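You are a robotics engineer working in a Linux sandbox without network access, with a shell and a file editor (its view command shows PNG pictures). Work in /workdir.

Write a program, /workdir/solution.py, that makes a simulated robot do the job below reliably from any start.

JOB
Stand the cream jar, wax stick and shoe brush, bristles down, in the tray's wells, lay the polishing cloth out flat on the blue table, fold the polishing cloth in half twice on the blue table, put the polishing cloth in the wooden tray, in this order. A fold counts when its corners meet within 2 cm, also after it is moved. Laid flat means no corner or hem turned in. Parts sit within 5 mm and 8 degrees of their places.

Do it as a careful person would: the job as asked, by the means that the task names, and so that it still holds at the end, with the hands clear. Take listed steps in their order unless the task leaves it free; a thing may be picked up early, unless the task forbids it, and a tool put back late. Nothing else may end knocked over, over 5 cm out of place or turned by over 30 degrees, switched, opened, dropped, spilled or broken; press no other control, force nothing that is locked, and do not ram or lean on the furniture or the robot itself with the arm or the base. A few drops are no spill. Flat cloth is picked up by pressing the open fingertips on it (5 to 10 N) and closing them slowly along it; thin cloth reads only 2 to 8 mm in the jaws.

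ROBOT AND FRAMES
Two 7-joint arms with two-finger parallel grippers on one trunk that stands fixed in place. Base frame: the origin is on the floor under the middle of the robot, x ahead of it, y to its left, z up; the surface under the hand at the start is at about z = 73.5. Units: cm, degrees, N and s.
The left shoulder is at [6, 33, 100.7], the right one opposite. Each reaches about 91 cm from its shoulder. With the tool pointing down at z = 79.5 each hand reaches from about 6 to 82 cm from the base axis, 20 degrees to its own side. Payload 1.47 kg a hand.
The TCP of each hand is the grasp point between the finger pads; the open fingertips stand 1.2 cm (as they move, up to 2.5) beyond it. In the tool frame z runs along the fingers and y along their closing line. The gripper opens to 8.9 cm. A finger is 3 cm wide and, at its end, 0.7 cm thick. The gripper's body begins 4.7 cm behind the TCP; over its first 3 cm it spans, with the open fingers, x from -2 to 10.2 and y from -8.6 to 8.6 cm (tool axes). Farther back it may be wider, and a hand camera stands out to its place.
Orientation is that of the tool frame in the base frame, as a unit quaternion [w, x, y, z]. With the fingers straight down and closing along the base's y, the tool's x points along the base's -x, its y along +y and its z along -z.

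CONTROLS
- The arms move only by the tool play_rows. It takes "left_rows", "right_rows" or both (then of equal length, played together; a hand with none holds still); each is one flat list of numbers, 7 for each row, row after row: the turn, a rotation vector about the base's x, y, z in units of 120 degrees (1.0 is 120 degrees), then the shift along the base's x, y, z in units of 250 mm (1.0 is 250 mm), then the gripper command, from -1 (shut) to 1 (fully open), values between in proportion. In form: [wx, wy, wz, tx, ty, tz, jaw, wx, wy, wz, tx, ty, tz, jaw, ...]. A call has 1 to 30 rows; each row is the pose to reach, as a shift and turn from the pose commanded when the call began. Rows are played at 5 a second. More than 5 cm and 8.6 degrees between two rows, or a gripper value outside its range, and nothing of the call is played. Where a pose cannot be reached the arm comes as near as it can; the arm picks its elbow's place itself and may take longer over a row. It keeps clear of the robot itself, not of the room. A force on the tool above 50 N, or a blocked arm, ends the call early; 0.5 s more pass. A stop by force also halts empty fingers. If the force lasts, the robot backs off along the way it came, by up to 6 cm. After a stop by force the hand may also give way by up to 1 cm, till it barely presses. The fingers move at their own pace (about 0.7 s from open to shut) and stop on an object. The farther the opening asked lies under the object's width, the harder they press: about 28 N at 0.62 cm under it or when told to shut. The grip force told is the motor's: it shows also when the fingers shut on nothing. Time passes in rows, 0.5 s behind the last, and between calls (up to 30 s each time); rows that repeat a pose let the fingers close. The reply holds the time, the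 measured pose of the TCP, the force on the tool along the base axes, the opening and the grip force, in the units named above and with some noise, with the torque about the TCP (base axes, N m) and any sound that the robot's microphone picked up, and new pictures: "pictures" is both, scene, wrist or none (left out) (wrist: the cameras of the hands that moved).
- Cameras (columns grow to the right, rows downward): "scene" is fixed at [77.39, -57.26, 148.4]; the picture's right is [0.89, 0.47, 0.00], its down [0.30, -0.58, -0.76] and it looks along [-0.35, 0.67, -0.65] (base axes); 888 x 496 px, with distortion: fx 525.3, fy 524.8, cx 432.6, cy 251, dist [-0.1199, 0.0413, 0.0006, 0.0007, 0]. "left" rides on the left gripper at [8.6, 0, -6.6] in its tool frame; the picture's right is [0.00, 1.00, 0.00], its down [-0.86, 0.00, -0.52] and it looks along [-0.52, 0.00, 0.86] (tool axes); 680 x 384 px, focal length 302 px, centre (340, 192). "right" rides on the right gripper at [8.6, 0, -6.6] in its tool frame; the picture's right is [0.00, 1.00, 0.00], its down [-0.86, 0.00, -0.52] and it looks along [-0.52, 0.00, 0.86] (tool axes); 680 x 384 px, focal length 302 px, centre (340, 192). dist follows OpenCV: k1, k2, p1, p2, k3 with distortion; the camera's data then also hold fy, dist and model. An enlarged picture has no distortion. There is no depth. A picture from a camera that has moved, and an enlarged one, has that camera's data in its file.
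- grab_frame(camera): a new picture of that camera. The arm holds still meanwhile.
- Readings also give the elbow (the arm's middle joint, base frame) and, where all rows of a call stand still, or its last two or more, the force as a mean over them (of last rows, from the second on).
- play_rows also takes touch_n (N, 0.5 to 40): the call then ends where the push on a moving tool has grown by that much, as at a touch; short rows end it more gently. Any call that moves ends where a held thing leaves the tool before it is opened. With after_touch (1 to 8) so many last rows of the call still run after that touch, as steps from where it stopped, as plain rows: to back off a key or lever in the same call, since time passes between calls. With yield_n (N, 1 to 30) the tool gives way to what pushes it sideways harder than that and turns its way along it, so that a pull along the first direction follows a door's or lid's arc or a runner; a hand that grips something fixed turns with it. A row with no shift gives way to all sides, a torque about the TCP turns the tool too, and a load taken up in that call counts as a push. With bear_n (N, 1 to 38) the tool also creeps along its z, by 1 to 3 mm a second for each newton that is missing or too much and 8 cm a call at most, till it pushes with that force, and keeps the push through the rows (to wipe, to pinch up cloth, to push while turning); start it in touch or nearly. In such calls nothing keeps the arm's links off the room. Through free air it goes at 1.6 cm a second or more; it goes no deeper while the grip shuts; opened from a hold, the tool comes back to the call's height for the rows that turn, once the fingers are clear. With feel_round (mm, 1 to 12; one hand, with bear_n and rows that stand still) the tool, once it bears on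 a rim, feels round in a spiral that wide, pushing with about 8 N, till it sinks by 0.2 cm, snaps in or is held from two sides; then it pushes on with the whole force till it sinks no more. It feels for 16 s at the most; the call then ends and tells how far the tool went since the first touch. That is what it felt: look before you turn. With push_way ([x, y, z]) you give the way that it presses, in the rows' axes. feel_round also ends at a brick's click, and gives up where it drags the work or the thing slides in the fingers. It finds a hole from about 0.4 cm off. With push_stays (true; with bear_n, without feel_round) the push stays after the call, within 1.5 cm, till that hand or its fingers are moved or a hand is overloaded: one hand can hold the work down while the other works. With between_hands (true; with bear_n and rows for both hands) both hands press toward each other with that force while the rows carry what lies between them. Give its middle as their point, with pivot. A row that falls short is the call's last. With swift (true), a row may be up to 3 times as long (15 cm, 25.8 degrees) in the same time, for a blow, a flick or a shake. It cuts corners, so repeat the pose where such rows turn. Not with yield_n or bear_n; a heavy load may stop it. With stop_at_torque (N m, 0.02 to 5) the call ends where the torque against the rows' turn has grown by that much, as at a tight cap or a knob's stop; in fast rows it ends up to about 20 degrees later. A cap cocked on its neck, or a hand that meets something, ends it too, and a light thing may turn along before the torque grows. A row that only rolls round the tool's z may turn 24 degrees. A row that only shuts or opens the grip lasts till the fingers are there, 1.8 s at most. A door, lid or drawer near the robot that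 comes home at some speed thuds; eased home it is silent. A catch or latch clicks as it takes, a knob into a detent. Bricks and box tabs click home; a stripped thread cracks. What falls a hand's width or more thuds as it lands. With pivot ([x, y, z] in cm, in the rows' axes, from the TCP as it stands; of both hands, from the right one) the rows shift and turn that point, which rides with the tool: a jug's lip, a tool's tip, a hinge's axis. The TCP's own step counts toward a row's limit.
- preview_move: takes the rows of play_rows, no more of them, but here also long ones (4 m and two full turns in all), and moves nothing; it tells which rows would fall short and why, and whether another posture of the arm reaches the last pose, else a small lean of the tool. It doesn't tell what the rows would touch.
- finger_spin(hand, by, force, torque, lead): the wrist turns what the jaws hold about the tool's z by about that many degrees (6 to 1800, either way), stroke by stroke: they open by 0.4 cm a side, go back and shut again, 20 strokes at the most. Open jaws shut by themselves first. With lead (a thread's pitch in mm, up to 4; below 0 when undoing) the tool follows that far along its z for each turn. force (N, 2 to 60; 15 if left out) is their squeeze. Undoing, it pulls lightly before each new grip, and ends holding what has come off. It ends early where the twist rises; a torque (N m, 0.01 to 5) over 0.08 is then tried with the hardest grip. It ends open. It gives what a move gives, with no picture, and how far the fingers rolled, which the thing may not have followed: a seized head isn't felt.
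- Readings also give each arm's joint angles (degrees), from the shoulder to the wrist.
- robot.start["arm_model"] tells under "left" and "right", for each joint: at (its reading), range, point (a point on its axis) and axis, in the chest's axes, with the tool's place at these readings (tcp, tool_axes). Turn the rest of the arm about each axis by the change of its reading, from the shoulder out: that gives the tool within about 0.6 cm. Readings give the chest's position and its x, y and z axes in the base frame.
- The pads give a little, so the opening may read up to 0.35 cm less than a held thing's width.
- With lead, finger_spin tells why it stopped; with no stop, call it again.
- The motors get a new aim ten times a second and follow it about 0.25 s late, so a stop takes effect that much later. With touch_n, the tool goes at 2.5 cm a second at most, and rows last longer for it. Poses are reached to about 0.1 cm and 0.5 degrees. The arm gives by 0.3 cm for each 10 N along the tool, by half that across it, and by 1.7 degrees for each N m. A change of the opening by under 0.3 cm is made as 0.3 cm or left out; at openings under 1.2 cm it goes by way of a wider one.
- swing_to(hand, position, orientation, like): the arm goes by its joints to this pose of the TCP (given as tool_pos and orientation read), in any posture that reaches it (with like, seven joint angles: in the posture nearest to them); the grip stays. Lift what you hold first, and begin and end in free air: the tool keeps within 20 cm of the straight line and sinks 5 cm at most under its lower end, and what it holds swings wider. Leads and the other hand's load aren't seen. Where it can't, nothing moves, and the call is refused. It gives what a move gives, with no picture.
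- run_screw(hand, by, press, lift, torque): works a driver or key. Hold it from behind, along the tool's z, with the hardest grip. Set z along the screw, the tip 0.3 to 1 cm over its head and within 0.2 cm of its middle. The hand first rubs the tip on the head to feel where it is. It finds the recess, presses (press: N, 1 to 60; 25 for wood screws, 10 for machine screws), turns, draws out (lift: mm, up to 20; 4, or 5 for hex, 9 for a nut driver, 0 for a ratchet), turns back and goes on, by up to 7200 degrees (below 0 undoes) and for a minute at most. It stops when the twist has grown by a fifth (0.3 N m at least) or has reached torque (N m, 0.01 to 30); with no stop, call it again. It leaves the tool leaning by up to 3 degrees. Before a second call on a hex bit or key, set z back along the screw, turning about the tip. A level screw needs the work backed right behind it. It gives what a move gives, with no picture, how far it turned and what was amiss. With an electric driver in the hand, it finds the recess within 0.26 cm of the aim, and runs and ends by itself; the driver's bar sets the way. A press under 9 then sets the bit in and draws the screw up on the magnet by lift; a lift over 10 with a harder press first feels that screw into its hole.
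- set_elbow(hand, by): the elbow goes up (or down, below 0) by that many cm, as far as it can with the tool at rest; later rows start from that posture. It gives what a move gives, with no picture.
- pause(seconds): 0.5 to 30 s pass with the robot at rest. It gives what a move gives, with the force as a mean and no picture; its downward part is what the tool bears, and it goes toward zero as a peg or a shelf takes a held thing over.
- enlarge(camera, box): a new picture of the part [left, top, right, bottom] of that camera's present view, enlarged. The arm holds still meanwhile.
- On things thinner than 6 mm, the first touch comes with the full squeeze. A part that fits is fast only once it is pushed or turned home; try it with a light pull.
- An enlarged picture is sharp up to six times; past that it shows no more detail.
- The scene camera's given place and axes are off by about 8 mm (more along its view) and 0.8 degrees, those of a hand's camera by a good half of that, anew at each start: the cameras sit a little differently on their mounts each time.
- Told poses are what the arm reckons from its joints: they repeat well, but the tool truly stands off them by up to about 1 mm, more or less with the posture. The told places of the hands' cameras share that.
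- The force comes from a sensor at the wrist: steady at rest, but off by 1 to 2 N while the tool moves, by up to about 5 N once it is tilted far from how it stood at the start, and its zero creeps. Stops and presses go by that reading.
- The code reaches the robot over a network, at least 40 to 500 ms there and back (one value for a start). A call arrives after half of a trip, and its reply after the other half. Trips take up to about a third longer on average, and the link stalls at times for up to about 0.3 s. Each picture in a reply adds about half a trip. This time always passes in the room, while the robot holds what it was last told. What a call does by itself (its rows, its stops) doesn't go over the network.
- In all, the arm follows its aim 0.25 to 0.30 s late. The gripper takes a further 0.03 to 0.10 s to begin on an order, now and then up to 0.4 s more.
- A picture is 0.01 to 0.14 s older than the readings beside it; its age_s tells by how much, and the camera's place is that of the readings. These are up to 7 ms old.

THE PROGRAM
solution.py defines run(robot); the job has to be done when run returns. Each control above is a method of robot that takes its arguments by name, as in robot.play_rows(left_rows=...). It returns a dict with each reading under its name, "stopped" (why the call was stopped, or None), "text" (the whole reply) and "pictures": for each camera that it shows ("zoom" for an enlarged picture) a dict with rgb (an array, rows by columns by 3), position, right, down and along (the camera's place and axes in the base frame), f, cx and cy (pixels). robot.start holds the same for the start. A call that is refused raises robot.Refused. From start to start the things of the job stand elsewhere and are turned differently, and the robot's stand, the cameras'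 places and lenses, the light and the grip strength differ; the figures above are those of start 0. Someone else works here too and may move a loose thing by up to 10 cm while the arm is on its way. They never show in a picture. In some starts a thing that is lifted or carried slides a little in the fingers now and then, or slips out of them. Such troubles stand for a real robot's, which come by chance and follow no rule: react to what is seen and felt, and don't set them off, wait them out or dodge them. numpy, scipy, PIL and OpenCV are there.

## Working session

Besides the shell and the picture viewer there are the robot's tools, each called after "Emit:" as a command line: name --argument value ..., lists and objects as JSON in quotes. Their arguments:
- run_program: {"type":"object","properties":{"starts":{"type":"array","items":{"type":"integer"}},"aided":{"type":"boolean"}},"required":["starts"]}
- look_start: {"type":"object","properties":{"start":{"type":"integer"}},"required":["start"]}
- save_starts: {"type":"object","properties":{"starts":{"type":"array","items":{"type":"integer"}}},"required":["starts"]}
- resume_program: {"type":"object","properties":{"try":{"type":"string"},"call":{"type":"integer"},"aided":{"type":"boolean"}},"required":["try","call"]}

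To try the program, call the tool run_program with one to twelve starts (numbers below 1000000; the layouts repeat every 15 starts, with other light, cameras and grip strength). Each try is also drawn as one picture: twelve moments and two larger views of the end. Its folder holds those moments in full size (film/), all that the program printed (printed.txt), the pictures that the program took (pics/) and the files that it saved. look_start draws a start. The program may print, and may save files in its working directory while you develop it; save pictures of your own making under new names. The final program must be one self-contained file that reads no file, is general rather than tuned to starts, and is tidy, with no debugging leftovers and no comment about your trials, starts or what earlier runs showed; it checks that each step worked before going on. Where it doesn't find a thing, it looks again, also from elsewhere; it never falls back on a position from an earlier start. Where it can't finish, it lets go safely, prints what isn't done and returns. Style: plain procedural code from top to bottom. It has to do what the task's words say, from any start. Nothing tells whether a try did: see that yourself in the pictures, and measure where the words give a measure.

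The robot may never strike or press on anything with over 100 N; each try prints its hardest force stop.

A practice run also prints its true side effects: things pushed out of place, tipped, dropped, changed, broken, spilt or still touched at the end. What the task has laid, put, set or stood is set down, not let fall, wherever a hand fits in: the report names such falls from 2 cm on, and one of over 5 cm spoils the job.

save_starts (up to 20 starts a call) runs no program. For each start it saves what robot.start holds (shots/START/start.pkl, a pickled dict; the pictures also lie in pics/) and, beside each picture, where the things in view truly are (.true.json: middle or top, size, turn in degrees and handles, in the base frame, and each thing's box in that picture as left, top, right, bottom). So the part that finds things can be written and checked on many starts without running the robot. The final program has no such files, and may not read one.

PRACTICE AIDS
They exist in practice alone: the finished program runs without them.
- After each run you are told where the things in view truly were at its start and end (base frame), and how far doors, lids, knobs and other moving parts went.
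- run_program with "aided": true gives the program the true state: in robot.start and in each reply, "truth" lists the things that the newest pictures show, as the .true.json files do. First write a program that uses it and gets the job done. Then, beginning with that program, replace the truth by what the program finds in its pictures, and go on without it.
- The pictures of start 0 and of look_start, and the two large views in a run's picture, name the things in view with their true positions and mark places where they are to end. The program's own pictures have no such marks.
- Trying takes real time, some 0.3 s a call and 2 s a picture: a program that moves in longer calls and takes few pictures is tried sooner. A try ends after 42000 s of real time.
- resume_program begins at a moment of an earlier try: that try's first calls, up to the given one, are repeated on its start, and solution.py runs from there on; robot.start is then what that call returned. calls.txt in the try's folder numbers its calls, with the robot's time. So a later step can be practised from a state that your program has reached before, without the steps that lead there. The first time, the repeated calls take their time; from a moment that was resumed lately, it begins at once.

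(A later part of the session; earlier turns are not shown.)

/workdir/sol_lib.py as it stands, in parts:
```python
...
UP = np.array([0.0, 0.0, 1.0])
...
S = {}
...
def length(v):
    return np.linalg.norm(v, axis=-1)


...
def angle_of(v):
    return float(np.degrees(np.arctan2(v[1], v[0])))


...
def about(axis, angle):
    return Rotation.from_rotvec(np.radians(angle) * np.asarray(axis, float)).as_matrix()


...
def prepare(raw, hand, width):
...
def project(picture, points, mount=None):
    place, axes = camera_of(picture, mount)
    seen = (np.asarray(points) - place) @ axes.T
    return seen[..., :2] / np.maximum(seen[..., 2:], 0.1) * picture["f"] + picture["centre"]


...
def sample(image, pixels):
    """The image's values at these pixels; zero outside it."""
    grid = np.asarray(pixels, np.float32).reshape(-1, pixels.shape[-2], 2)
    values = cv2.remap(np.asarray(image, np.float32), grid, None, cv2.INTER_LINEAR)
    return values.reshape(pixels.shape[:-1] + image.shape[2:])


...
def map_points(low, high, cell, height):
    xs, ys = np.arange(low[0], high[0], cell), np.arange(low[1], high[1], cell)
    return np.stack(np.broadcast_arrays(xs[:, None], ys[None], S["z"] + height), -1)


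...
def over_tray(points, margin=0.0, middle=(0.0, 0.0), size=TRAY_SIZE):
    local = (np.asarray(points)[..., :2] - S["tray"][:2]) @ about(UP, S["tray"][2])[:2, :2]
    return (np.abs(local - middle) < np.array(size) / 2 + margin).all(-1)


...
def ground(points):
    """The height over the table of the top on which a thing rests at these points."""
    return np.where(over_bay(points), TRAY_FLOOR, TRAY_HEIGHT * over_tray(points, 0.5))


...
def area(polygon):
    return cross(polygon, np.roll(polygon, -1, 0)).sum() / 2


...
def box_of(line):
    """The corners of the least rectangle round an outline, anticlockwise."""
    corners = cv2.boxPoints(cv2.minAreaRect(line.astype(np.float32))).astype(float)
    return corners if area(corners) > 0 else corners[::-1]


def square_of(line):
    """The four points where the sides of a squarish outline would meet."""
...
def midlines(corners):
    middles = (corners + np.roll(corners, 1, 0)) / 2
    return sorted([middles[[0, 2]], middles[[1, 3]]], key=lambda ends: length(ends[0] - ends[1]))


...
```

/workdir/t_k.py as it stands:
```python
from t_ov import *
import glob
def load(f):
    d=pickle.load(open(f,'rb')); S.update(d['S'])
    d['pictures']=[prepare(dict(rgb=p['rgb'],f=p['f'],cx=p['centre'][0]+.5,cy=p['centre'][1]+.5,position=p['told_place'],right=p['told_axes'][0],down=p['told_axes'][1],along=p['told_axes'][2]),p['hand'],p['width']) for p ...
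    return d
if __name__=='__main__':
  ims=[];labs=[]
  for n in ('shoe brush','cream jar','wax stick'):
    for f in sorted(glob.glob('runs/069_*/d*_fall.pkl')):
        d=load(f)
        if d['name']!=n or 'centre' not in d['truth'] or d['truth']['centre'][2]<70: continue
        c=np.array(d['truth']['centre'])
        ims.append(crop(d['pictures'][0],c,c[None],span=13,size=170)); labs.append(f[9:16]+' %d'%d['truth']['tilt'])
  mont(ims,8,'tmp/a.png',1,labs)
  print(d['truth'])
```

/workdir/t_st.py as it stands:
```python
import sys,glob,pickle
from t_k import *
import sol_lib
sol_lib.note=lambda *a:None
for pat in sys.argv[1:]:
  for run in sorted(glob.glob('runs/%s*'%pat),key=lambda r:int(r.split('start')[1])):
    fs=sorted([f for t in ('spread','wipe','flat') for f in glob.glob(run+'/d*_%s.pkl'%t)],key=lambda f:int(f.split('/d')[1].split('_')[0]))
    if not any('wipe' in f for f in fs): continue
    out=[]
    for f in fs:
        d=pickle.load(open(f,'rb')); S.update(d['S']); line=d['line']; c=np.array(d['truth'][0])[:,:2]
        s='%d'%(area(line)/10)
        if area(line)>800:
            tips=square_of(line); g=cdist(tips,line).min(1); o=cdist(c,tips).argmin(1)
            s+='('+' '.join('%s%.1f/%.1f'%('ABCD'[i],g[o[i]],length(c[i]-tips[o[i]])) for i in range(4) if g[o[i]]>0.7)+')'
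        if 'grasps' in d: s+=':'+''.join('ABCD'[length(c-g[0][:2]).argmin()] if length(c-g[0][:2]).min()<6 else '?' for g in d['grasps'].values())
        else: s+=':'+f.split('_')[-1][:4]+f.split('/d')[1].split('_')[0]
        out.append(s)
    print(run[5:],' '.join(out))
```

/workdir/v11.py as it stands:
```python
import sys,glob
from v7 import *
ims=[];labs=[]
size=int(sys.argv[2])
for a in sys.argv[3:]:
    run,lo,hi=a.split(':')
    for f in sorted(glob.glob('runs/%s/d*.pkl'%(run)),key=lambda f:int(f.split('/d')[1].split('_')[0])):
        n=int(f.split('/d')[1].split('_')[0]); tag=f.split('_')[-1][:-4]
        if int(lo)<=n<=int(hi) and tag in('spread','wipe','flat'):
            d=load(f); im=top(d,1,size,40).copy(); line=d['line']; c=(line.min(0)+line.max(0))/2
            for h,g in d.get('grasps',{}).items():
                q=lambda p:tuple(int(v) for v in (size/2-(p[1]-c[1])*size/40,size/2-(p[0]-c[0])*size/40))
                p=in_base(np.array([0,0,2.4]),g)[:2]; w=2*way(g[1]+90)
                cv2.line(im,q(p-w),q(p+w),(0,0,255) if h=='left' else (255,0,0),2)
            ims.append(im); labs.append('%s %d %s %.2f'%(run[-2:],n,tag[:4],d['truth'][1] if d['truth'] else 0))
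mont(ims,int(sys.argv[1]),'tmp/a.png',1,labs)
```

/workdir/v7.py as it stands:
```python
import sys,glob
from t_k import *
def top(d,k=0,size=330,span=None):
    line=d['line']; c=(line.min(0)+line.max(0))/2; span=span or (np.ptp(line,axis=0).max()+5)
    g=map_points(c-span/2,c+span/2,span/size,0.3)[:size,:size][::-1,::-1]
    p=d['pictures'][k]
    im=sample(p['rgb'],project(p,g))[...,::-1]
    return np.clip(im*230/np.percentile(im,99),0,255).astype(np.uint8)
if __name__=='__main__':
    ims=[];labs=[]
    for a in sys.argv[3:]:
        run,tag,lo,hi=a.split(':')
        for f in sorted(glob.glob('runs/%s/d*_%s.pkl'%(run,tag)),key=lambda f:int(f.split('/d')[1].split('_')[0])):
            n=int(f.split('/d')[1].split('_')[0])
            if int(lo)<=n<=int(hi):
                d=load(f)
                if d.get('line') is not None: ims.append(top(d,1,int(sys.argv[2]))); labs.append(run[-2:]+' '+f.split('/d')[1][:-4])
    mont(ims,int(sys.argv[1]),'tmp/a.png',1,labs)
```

View /workdir/tmp/a.png

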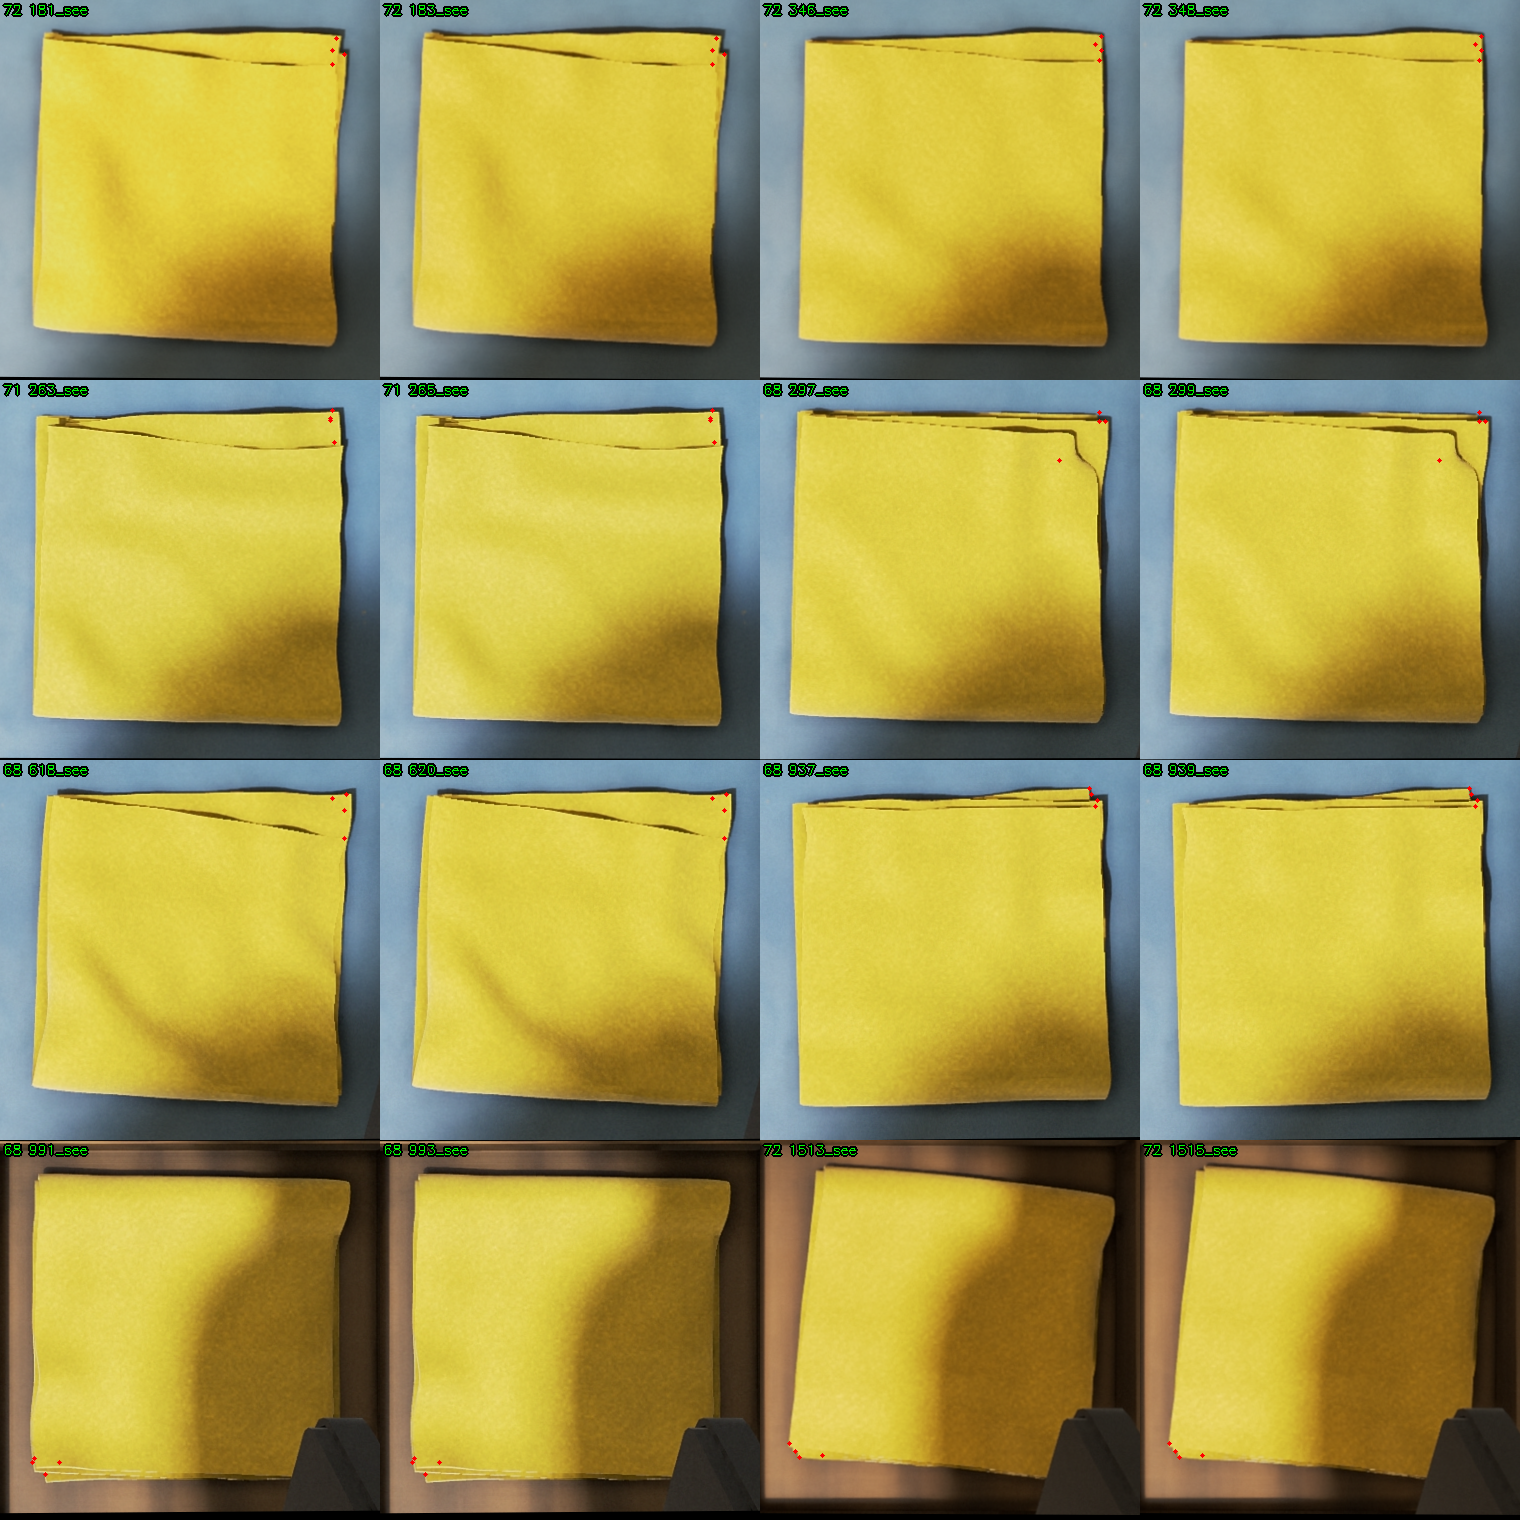

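```bash
cd /workdir && python3 f2.py 086 | cut -c5-170; cat > t_se3.py <<'E'
from t_k import *
import sol_lib,sys
sol_lib.note=lambda *a:None
def deep(picture,line,turn,sig=4.0,th=0.018):
    cell,(a,b)=0.05,box_of(line)[:2]
    spin=about(UP,angle_of(b-a)+turn); local=line@spin[:2,:2]
    grid=map_points(local.min(0)-0.5,local.max(0)+0.5,cell,0.6+ground(line.mean(0)))
    inside=cv2.fillPoly(np.zeros(grid.shape[:2],np.uint8),[np.int32((local-grid[0,0,:2])[:,::-1]/cell)],1)
    px=project(picture,grid@spin.T)
    level=np.log(sample(picture['rgb'][...,:2].sum(-1),px)+20)
    clear=ndimage.minimum_filter(sample(picture['clear'],px),25)>0.99
    e=clear&(np.abs(ndimage.gaussian_filter(level,(1.5,sig),(2,0)))>th)
    D=[d for d in np.arange(0.8,3.01,0.1) if cell**2*np.sum(e&(ndimage.minimum_filter(inside,(int(2*d/cell),21))>0))>0.05]
    return max(D,default=0)
for run in sorted(glob.glob('runs/08[0-9]_start*')):
    prev=None;o=[]
    for f in sorted(glob.glob(run+'/d*_see.pkl'),key=lambda f:int(f.split('/d')[1].split('_')[0])):
        d=pickle.load(open(f,'rb'))
        if len(d.get('zooms',[]))<2 or not d['truth']: continue
        S.update(d['S']); line=d['line']; short,long=(length(a-b) for a,b in midlines(box_of(line)))
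        kind='strip' if long>22 else 'tray' if over_tray(line.mean(0)) else 'square'
        if kind!=prev and kind!='strip' and long<16.6 and short>12.5:
            d=load(f); c=np.array(d['truth'][0]); P=[prepare(d['zooms'][k],d['pictures'][k]['hand'],8.89) for k in (0,1)]
            ax=[max(deep(p,line,t) for t in (0,90)) for p in P]; di=[max(deep(p,line,t,5.0) for t in (45,135)) for p in P]
            if cdist(c,c).max()>1.25 or min(ax)>1.4 or min(di)>1.2: o.append('%s %s g%.1f ax %.1f/%.1f di %.1f/%.1f'%(f.split('/d')[1].split('_')[0],kind[0],cdist(c,c).max(),*ax,*di))
        prev=kind
    if o: print(run[5:],' | '.join(o))
E
python3 t_se3.py
```

```text
60 #219 0.26/0.33 D0.9 | p1 [ 0.4  0.  -0.2] p3 [ 0.  -0.3  0.2] p4 [-0.2 -0.3  0.4] | held p3 [-1.2 -0.3] p4 [-1.3 -0.2] | strip p4-p3 [-0.5  0. ] p2-est [-0.3 -7. ]
61 #315 0.23/0.27 D1.0 | p1 [ 0.   0.  -0.2] p3 [0.2 0.1 0.5] p4 [-0.3  0.1  0.8] | held p3 [-1.5 -0.1] p4 [-1.6  0. ] | strip p4-p3 [-0.2  0.1] p2-est [-0.2 -7.3]
63 #208 0.32/0.28 D0.8 | p1 [-0.1  0.1 -0.4] p3 [0.1 0.  0.2] p4 [-0.3  0.3  0.3] | held p3 [-1.4  0. ] p4 [-1.6  0.2] | strip p4-p3 [-0.5  0.3] p2-est [-0.3 -7.3]
65 #217 0.3/0.27 D1.7 | p1 [ 0.2 -1.7 -0.1] p3 [ 0.3 -1.6  0. ] p4 [-0.3 -1.7  0.2] | held p3 [-1.3 -1.9] p4 [-1.4 -1.7] | strip p4-p3 [0.  0.1] p2-est [-0.3 -5.6]
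67 #202 0.28/0.24 D0.5 | p1 [-0.2  0.1 -0.2] p3 [0.2 0.1 0.1] p4 [-0.2  0.1  0.3] | held p3 [-1.7  0.1] p4 [-1.9  0.1] | strip p4-p3 [-0.5  0.1] p2-est [-0.2 -7.2]
68 #297 0.29/0.29 D3.0 | p1 [ 0.4  0.  -0.4] p3 [-1.9  1.9  0.1] p4 [ 0.  -0.3  0.2] | held p3 [-1.9  2.2] p4 [-1.6 -0.3] | strip p4-p3 [-0.7 -2.1] p2-est [-0.2 -7.3]
68 #618 0.29/0.24 D2.2 | p1 [ 0.6  0.6 -0.6] p3 [-1.4  0.   0.1] p4 [ 0.8 -0.1  0.2] | held p3 [-1.7 -0.1] p4 [-1.  -0.3] | strip p4-p3 [-0.6 -0.1] p2-est [-0.5 -7.2]
68 #937 0.29/0.32 D1.2 | p1 [-0.3 -0.1 -0.2] p3 [-0.6 -0.4  0.7] p4 [-0.9 -0.3  0.8] | held p3 [-1.8 -0.3] p4 [-1.9 -0.2] | strip p4-p3 [-0.1  0.4] p2-est [ 0.8 -6.9]
70 #236 0.24/0.29 D0.6 | p1 [-0.3  0.1 -0.1] p3 [0.2 0.1 0.3] p4 [-0.1  0.1  0.5] | held p3 [-1.5  0.1] p4 [-1.6  0. ] | strip p4-p3 [-0.1  0.1] p2-est [-0.3 -7.5]
71 #263 0.27/0.24 D1.6 | p1 [ 0.1  0.  -0.3] p3 [ 0.5 -0.1  0.4] p4 [-1.1 -0.2  0.5] | held p3 [-1.4  0. ] p4 [-1.9 -0.2] | strip p4-p3 [ 0.4 -0.4] p2-est [ 0.1 -7.1]
71 #410 0.27/0.27 D0.7 | p1 [ 0.2 -0.1 -0.2] p3 [ 0.4 -0.1  0.2] p4 [-0.1 -0.2  0.4] | held p3 [-1.3 -0.2] p4 [-1.4 -0.3] | strip p4-p3 [-0.2 -0.1] p2-est [-0.5 -7.1]
72 #181 0.33/0.23 D1.3 | p1 [ 0.2  0.6 -0.6] p3 [0.8 0.4 0.3] p4 [-0.5  0.6  0.4] | held p3 [-1.3  0.4] p4 [-1.5  1. ] | strip p4-p3 [0.4 0.2] p2-est [-0.6 -7.5]
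72 #346 0.33/0.29 D1.3 | p1 [-0.3 -0.3  0.1] p3 [ 0.4 -0.3  0.2] p4 [-0.8 -0.2  0.7] | held p3 [-1.4 -0.4] p4 [-1.7  0.1] | strip p4-p3 [0.2 0.3] p2-est [-0.2 -6.9]
72 #1429 0.23/0.23 D1.8 | p1 [-0.3 -1.2  0. ] p3 [-0.3 -1.3  0.1] p4 [-1.1 -1.4  0.5] | held p3 [-1.9 -1.1] p4 [-2.2 -1.4] | strip p4-p3 [ 0.  -0.1] p2-est [ 0.4 -6. 
73 #373 0.24/0.32 D1.0 | p1 [-0.6  0.   0. ] p3 [-0.5 -0.7  0.5] p4 [-0.6 -0.2  0.7] | held p3 [-1.8 -0.6] p4 [-1.9 -0.2] | strip p4-p3 [-0.8  0.8] p2-est [ 0.2 -6.9]
74 #263 0.23/0.31 D1.6 | p1 [ 0.7  0.  -0.4] p3 [ 0.8 -0.2  0.2] p4 [-0.5 -0.2  0.6] | held p3 [-1.1 -0.2] p4 [-1.4  0. ] | strip p4-p3 [0.5 0. ] p2-est [-0.7 -7. ]
81 #254 0.23/0.23 D0.6 | p1 [-0.4  0.1 -0.1] p3 [ 0.1 -0.1  0.2] p4 [-0.2  0.2  0.4] | held p3 [-1.5 -0.2] p4 [-1.5  0.1] | strip p4-p3 [-0.1  0.3] p2-est [-0.2 -7.2]
080_start31 500 s g1.8 ax 1.5/1.6 di 1.4/1.7
080_start35 1107 s g1.4 ax 1.0/1.3 di 0.0/1.3
080_start37 453 s g2.6 ax 1.7/2.1 di 1.5/1.8
080_start42 771 s g16.7 ax 3.0/3.0 di 3.0/3.0
080_start43 492 s g2.0 ax 1.5/1.6 di 0.0/0.0 | 589 t g1.7 ax 0.0/1.2 di 0.0/1.2
080_start44 469 s g2.1 ax 1.7/1.7 di 0.0/1.6 | 606 t g1.7 ax 1.0/2.7 di 0.0/2.3
082_start45 782 s g1.5 ax 1.1/1.1 di 0.0/0.8 | 833 t g1.3 ax 0.0/0.0 di 0.0/0.0
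082_start47 344 s g1.8 ax 1.8/1.8 di 0.0/1.8 | 382 t g1.7 ax 1.3/0.9 di 0.0/0.0
082_start48 254 s g2.9 ax 3.0/2.1 di 3.0/3.0 | 305 t g2.8 ax 3.0/2.3 di 3.0/2.5
082_start49 366 s g1.8 ax 1.6/1.6 di 0.0/0.0 | 404 t g1.7 ax 0.9/1.0 di 0.0/0.8
082_start51 616 s g6.8 ax 0.0/0.0 di 0.0/0.0 | 887 s g2.5 ax 1.7/1.7 di 1.2/1.6 | 967 t g6.5 ax 3.0/3.0 di 3.0/3.0
082_start57 264 s g1.7 ax 1.6/1.7 di 0.0/1.0 | 315 t g1.6 ax 1.0/1.0 di 0.0/0.0
082_start66 327 t g3.0 ax 0.0/0.0 di 0.0/0.0
086_start65 217 s g1.7 ax 0.8/0.9 di 0.0/0.0 | 271 t g1.6 ax 0.0/0.9 di 0.0/0.0
086_start68 297 s g3.0 ax 1.7/2.1 di 1.8/2.2 | 618 s g2.2 ax 2.0/2.1 di 2.2/2.1 | 991 t g2.3 ax 0.0/1.0 di 0.0/0.0
086_start71 263 s g1.6 ax 2.0/1.9 di 0.0/0.8
086_start72 181 s g1.3 ax 1.9/1.9 di 1.2/1.2 | 346 s g1.3 ax 1.7/1.7 di 0.0/0.0 | 1429 s g1.8 ax 0.8/1.1 di 0.0/0.0 | 1513 t g1.9 ax 0.0/0.0 di 0.0/0.0
086_start74 263 s g1.6 ax 1.5/1.7 di 0.0/0.8 | 304 t g1.7 ax 0.0/0.8 di 0.0/0.0
```

```bash
cd /workdir && ls runs/086_start65/*.pkl runs/086_start68/*flat.pkl runs/086_start68/*see.pkl | xargs -n1 basename | tr '\n' ' '; python3 v12.py 3 420 0 086_start65:flat:0:999 086_start68:flat:0:700 086_start65:see:0:195 086_start68:see:0:250 086_start68:see:560:590
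```

```text
d131_spread.pkl d150_spread.pkl d168_flat.pkl d183_see.pkl d193_see.pkl d196_end.pkl d204_bit.pkl d209_far.pkl d217_see.pkl d219_see.pkl d220_see.pkl d231_see.pkl d234_end.pkl d244_see.pkl d247_end.pkl d255_bit.pkl d261_hang.pkl d271_see.pkl d273_see.pkl state.pkl d235_flat.pkl d250_see.pkl d260_see.pkl d273_see.pkl d297_see.pkl d299_see.pkl d569_flat.pkl d584_see.pkl d594_see.pkl d618_see.pkl d620_see.pkl d888_flat.pkl d903_see.pkl d913_see.pkl d937_see.pkl d939_see.pkl d940_see.pkl d951_see.pkl d964_see.pkl d991_see.pkl d993_see.pkl 
```

View /workdir/tmp/a.png

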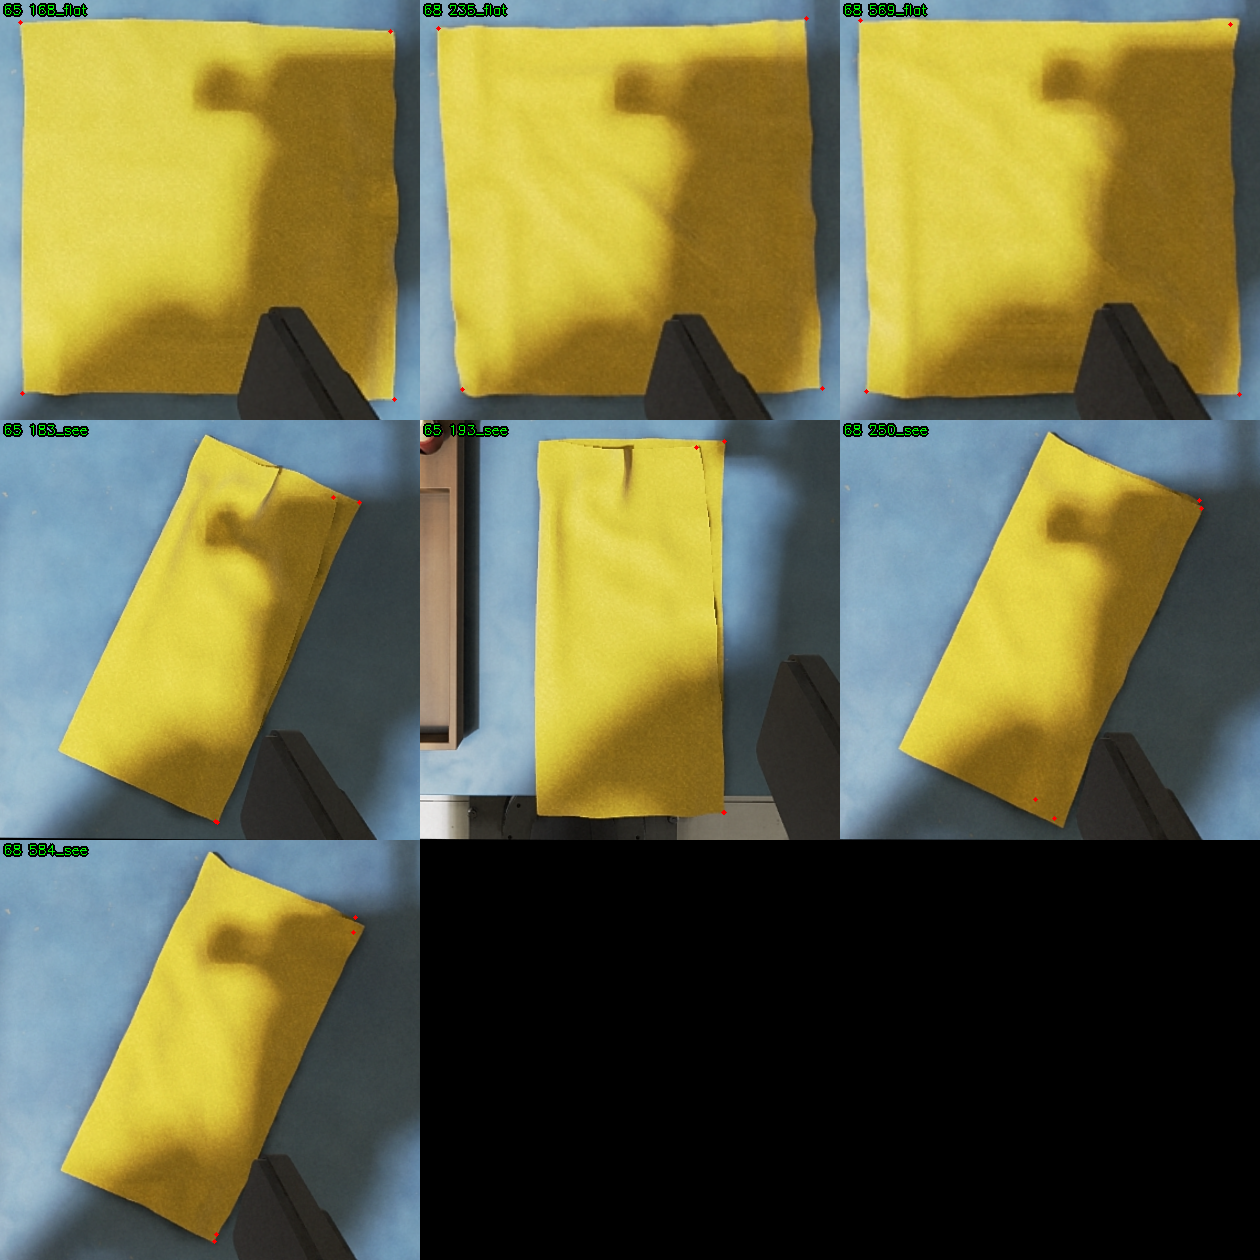

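```bash
cd /workdir && cat > t_fl.py <<'E'
from t_k import *
import sol_lib,sys
sol_lib.note=lambda *a:None
exec(open('t_se3.py').read().split('for run in')[0].split('sol_lib.note=lambda *a:None')[1])
R=[]
for run in sorted(glob.glob('runs/08[0-9]_start*')):
    fs=sorted(glob.glob(run+'/d*_see.pkl')+glob.glob(run+'/d*_flat.pkl'),key=lambda f:int(f.split('/d')[1].split('_')[0]))
    for f,g in zip(fs,fs[1:]):
        if 'flat' in f and 'see' in g:
            d=pickle.load(open(f,'rb')); e=load(g); line=d['line']
            if not e['truth']: continue
            tips=square_of(line); c=np.array(e['truth'][0]); gap=np.sort(cdist(c,c)+np.eye(4)*99,1)[:,0].max()
            t=np.array(d['truth'][0])
            P=[prepare(e['zooms'][k],e['pictures'][k]['hand'],8.89) for k in (0,1)]
            ax=[max(deep(p,e['line'],t,5.0) for t in (0,90)) for p in P]; di=[max(deep(p,e['line'],t,5.0) for t in (45,135)) for p in P]
            R.append((cdist(tips,line).min(1).max(),area(line),t[:,2].max()-73.5,gap,*ax,*di,run[5:8]+'_'+run.split('start')[1]))
for r in sorted(R): print('%.2f a%d z%.1f -> %.1f  ax %.1f/%.1f di %.1f/%.1f %s'%r)
E
python3 t_fl.py
```

```text
0.30 a855 z0.8 -> 1.0  ax 0.0/0.0 di 0.0/0.0 086_72
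0.36 a852 z0.3 -> 0.5  ax 0.0/0.0 di 0.0/0.0 080_34
0.37 a868 z0.1 -> 0.6  ax 0.0/0.0 di 0.0/0.0 082_46
0.38 a865 z1.0 -> 0.8  ax 0.0/0.0 di 0.0/0.0 086_74
0.39 a841 z1.0 -> 1.6  ax 0.0/3.0 di 0.0/3.0 080_30
0.39 a852 z0.5 -> 0.6  ax 0.0/0.0 di 0.0/0.0 080_44
0.39 a860 z0.3 -> 0.5  ax 0.0/0.0 di 0.0/0.0 086_72
0.41 a859 z0.4 -> 2.3  ax 3.0/3.0 di 0.0/0.0 086_65
0.41 a863 z0.5 -> 1.9  ax 0.0/0.0 di 0.0/0.0 080_35
0.42 a848 z1.0 -> 6.8  ax 0.0/0.0 di 0.0/0.0 082_51
0.47 a846 z0.2 -> 0.7  ax 0.0/0.0 di 0.0/0.0 086_63
0.47 a861 z0.2 -> 0.7  ax 0.0/0.0 di 0.0/0.0 080_31
0.47 a854 z1.1 -> 1.6  ax 0.0/0.0 di 0.0/0.0 080_32
0.50 a864 z0.3 -> 0.6  ax 0.0/0.0 di 0.0/0.0 086_67
0.50 a865 z0.3 -> 0.5  ax 0.0/0.0 di 0.0/0.0 080_42
0.51 a839 z0.9 -> 1.2  ax 0.0/0.0 di 0.0/0.0 080_35
0.51 a861 z1.2 -> 1.2  ax 0.0/0.0 di 0.0/0.0 082_45
0.51 a844 z1.1 -> 1.1  ax 0.0/0.0 di 0.0/0.0 086_73
0.52 a851 z0.7 -> 1.3  ax 0.8/0.8 di 0.0/0.0 082_49
0.53 a861 z0.9 -> 2.9  ax 0.0/0.0 di 0.0/0.0 082_48
0.53 a862 z0.3 -> 4.6  ax 3.0/3.0 di 3.0/3.0 080_33
0.54 a847 z0.3 -> 0.6  ax 0.0/0.0 di 0.0/0.0 086_71
0.54 a842 z0.1 -> 0.3  ax 0.0/3.0 di 0.0/3.0 080_30
0.56 a846 z0.8 -> 1.4  ax 0.0/1.2 di 0.0/0.0 080_32
0.57 a849 z1.3 -> 1.7  ax 0.0/0.0 di 0.0/0.0 082_55
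0.58 a853 z0.9 -> 6.2  ax 0.0/3.0 di 0.0/3.0 080_30
0.58 a845 z0.4 -> 0.9  ax 0.0/0.0 di 0.0/0.0 080_42
0.58 a818 z0.8 -> 1.6  ax 1.1/1.0 di 0.0/0.0 086_72
0.58 a868 z0.7 -> 0.7  ax 0.0/0.0 di 0.0/0.0 080_31
0.59 a860 z0.2 -> 0.3  ax 0.0/0.0 di 0.0/0.0 082_53
0.60 a869 z0.2 -> 0.8  ax 0.0/0.0 di 0.0/0.0 082_47
0.61 a866 z0.4 -> 0.9  ax 0.0/0.0 di 0.0/0.0 082_55
0.61 a849 z1.3 -> 1.4  ax 0.0/0.0 di 0.0/0.0 086_71
0.61 a856 z0.4 -> 1.3  ax 0.0/0.0 di 0.0/0.0 080_37
0.61 a856 z0.4 -> 2.3  ax 0.0/0.0 di 0.0/0.0 080_41
0.61 a854 z1.4 -> 2.1  ax 0.0/0.0 di 0.0/0.0 086_68
0.61 a849 z0.3 -> 0.6  ax 0.0/0.0 di 0.0/0.0 086_81
0.61 a863 z0.9 -> 2.9  ax 1.4/3.0 di 1.3/3.0 080_33
0.62 a862 z0.2 -> 0.8  ax 0.0/0.0 di 0.0/0.0 080_44
0.62 a838 z1.3 -> 0.9  ax 0.0/0.0 di 0.0/0.0 082_51
0.62 a866 z0.3 -> 1.4  ax 0.0/0.0 di 0.0/0.0 080_35
0.63 a870 z0.3 -> 0.8  ax 1.0/1.1 di 0.0/1.0 082_57
0.63 a842 z0.1 -> 1.5  ax 0.0/0.9 di 0.0/0.0 080_32
0.64 a858 z0.3 -> 1.0  ax 0.0/0.0 di 0.0/0.0 080_43
0.65 a855 z0.5 -> 2.4  ax 0.0/0.0 di 0.0/0.0 086_68
0.65 a858 z1.2 -> 2.3  ax 0.0/0.0 di 0.0/0.0 080_37
0.66 a860 z0.1 -> 0.6  ax 0.0/0.0 di 0.0/0.0 080_37
0.67 a862 z0.4 -> 0.7  ax 0.0/0.0 di 0.0/0.0 080_43
0.68 a852 z0.2 -> 2.9  ax 3.0/3.0 di 3.0/3.0 080_33
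0.68 a859 z0.3 -> 0.4  ax 0.0/0.0 di 0.0/0.0 086_70
0.70 a863 z0.8 -> 0.8  ax 0.0/0.0 di 0.0/0.0 086_60
0.70 a861 z0.2 -> 0.7  ax 0.9/0.0 di 0.0/0.0 082_54
0.71 a846 z0.3 -> 1.7  ax 0.0/0.0 di 0.0/0.0 080_42
0.71 a853 z1.2 -> 1.6  ax 0.8/0.0 di 0.0/0.0 082_66
0.72 a860 z0.1 -> 0.3  ax 0.0/0.0 di 0.0/0.0 086_61
0.72 a860 z0.6 -> 0.4  ax 0.0/0.0 di 0.0/0.0 086_68
0.75 a848 z0.3 -> 0.4  ax 0.0/0.0 di 0.0/0.0 080_31
```

```bash
cd /workdir && python3 t_st.py 086_start72 086_start68; python3 v11.py 8 190 086_start72:470:1400
```

```text
086_start72 13:D 29:CD 60:BA 85():flat132 22:? 29:BD 50:BC 72:A? 70:DC 76:AB 86():flat297 22:? 38:DB 53:DA 80(D3.5/5.9):CB 78:BA 81(D2.0/4.3):BC 80(C0.8/0.7):AB 82(C0.8/0.7):wipe480 76:AB 82():DA 82(A0.7/0.5 D1.6/2.3):CB 69:DA 83(D1.1/1.3):CB 82(C0.9/0.9 D1.2/1.3):AB 80(C0.8/0.8):wipe611 75:AB 81():AD 80(D0.8/0.8):BC 81(B1.5/1.6):AB 61:DC 81(D1.0/2.1):AB 80():DA 81(D1.4/2.3):wipe753 70:CB 80(B0.7/0.7 C0.9/0.8 D1.5/2.4):DA 80(D1.7/2.5):CB 80(C0.8/0.9 D1.5/2.2):BA 79:BC 82(B1.2/2.0 D0.8/0.8):AD 65:BC 77:AD 80(B0.9/1.2):BA 83(A0.7/0.4):CB 81(C1.0/0.7):DA 80(C0.9/1.3 D0.8/1.0):CB 78:DA 80(C0.9/0.8 D0.8/0.9):CB 81(C1.3/1.2 D0.8/0.9):AB 82(C0.9/0.8):wipe1043 76:AD 79:BA 81(A0.8/0.5 C0.8/0.7):CB 79:DA 76:CB 77:DC 77:AB 81():DC 82():AD 82(D0.8/0.7):BC 81():AD 81(D0.8/0.8):BA 83(A0.7/0.4):CB 81(C1.0/0.9 D0.9/1.0):DA 80(D0.9/1.0):CB 75:DC 76:AB 81():flat1380
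086_start68 13:B 23:A 25:B? 32:C 35:AD 59:BC 83(B1.4/2.8 C0.9/0.9):wipe204 74:AD 85():flat235 22:? 40:BD 49:DA 83(A0.9/0.8 B1.1/2.0 D0.8/0.8):wipe357 77:DC 83(B0.9/1.1 C0.8/0.6):DA 65:CB 85(B1.2/1.7 C0.7/0.6):wipe432 85(B1.2/1.7 C0.8/0.7):DC 70:AB 85(B1.7/2.5):wipe472 68:AD 82(D0.8/0.7):BC 66:AD 84(B1.0/1.6):wipe539 79:DC 85():flat569 22:? 25:?D 44:BC 75:AD 85(B0.8/1.6):wipe697 78:AD 85(A0.8/0.7):DC 71:AB 84(B1.2/2.1):wipe764 78:AD 82():BC 83():AD 82(D1.5/1.3):BC 72:AD 83():BC 86(C0.7/0.4):flat888
```

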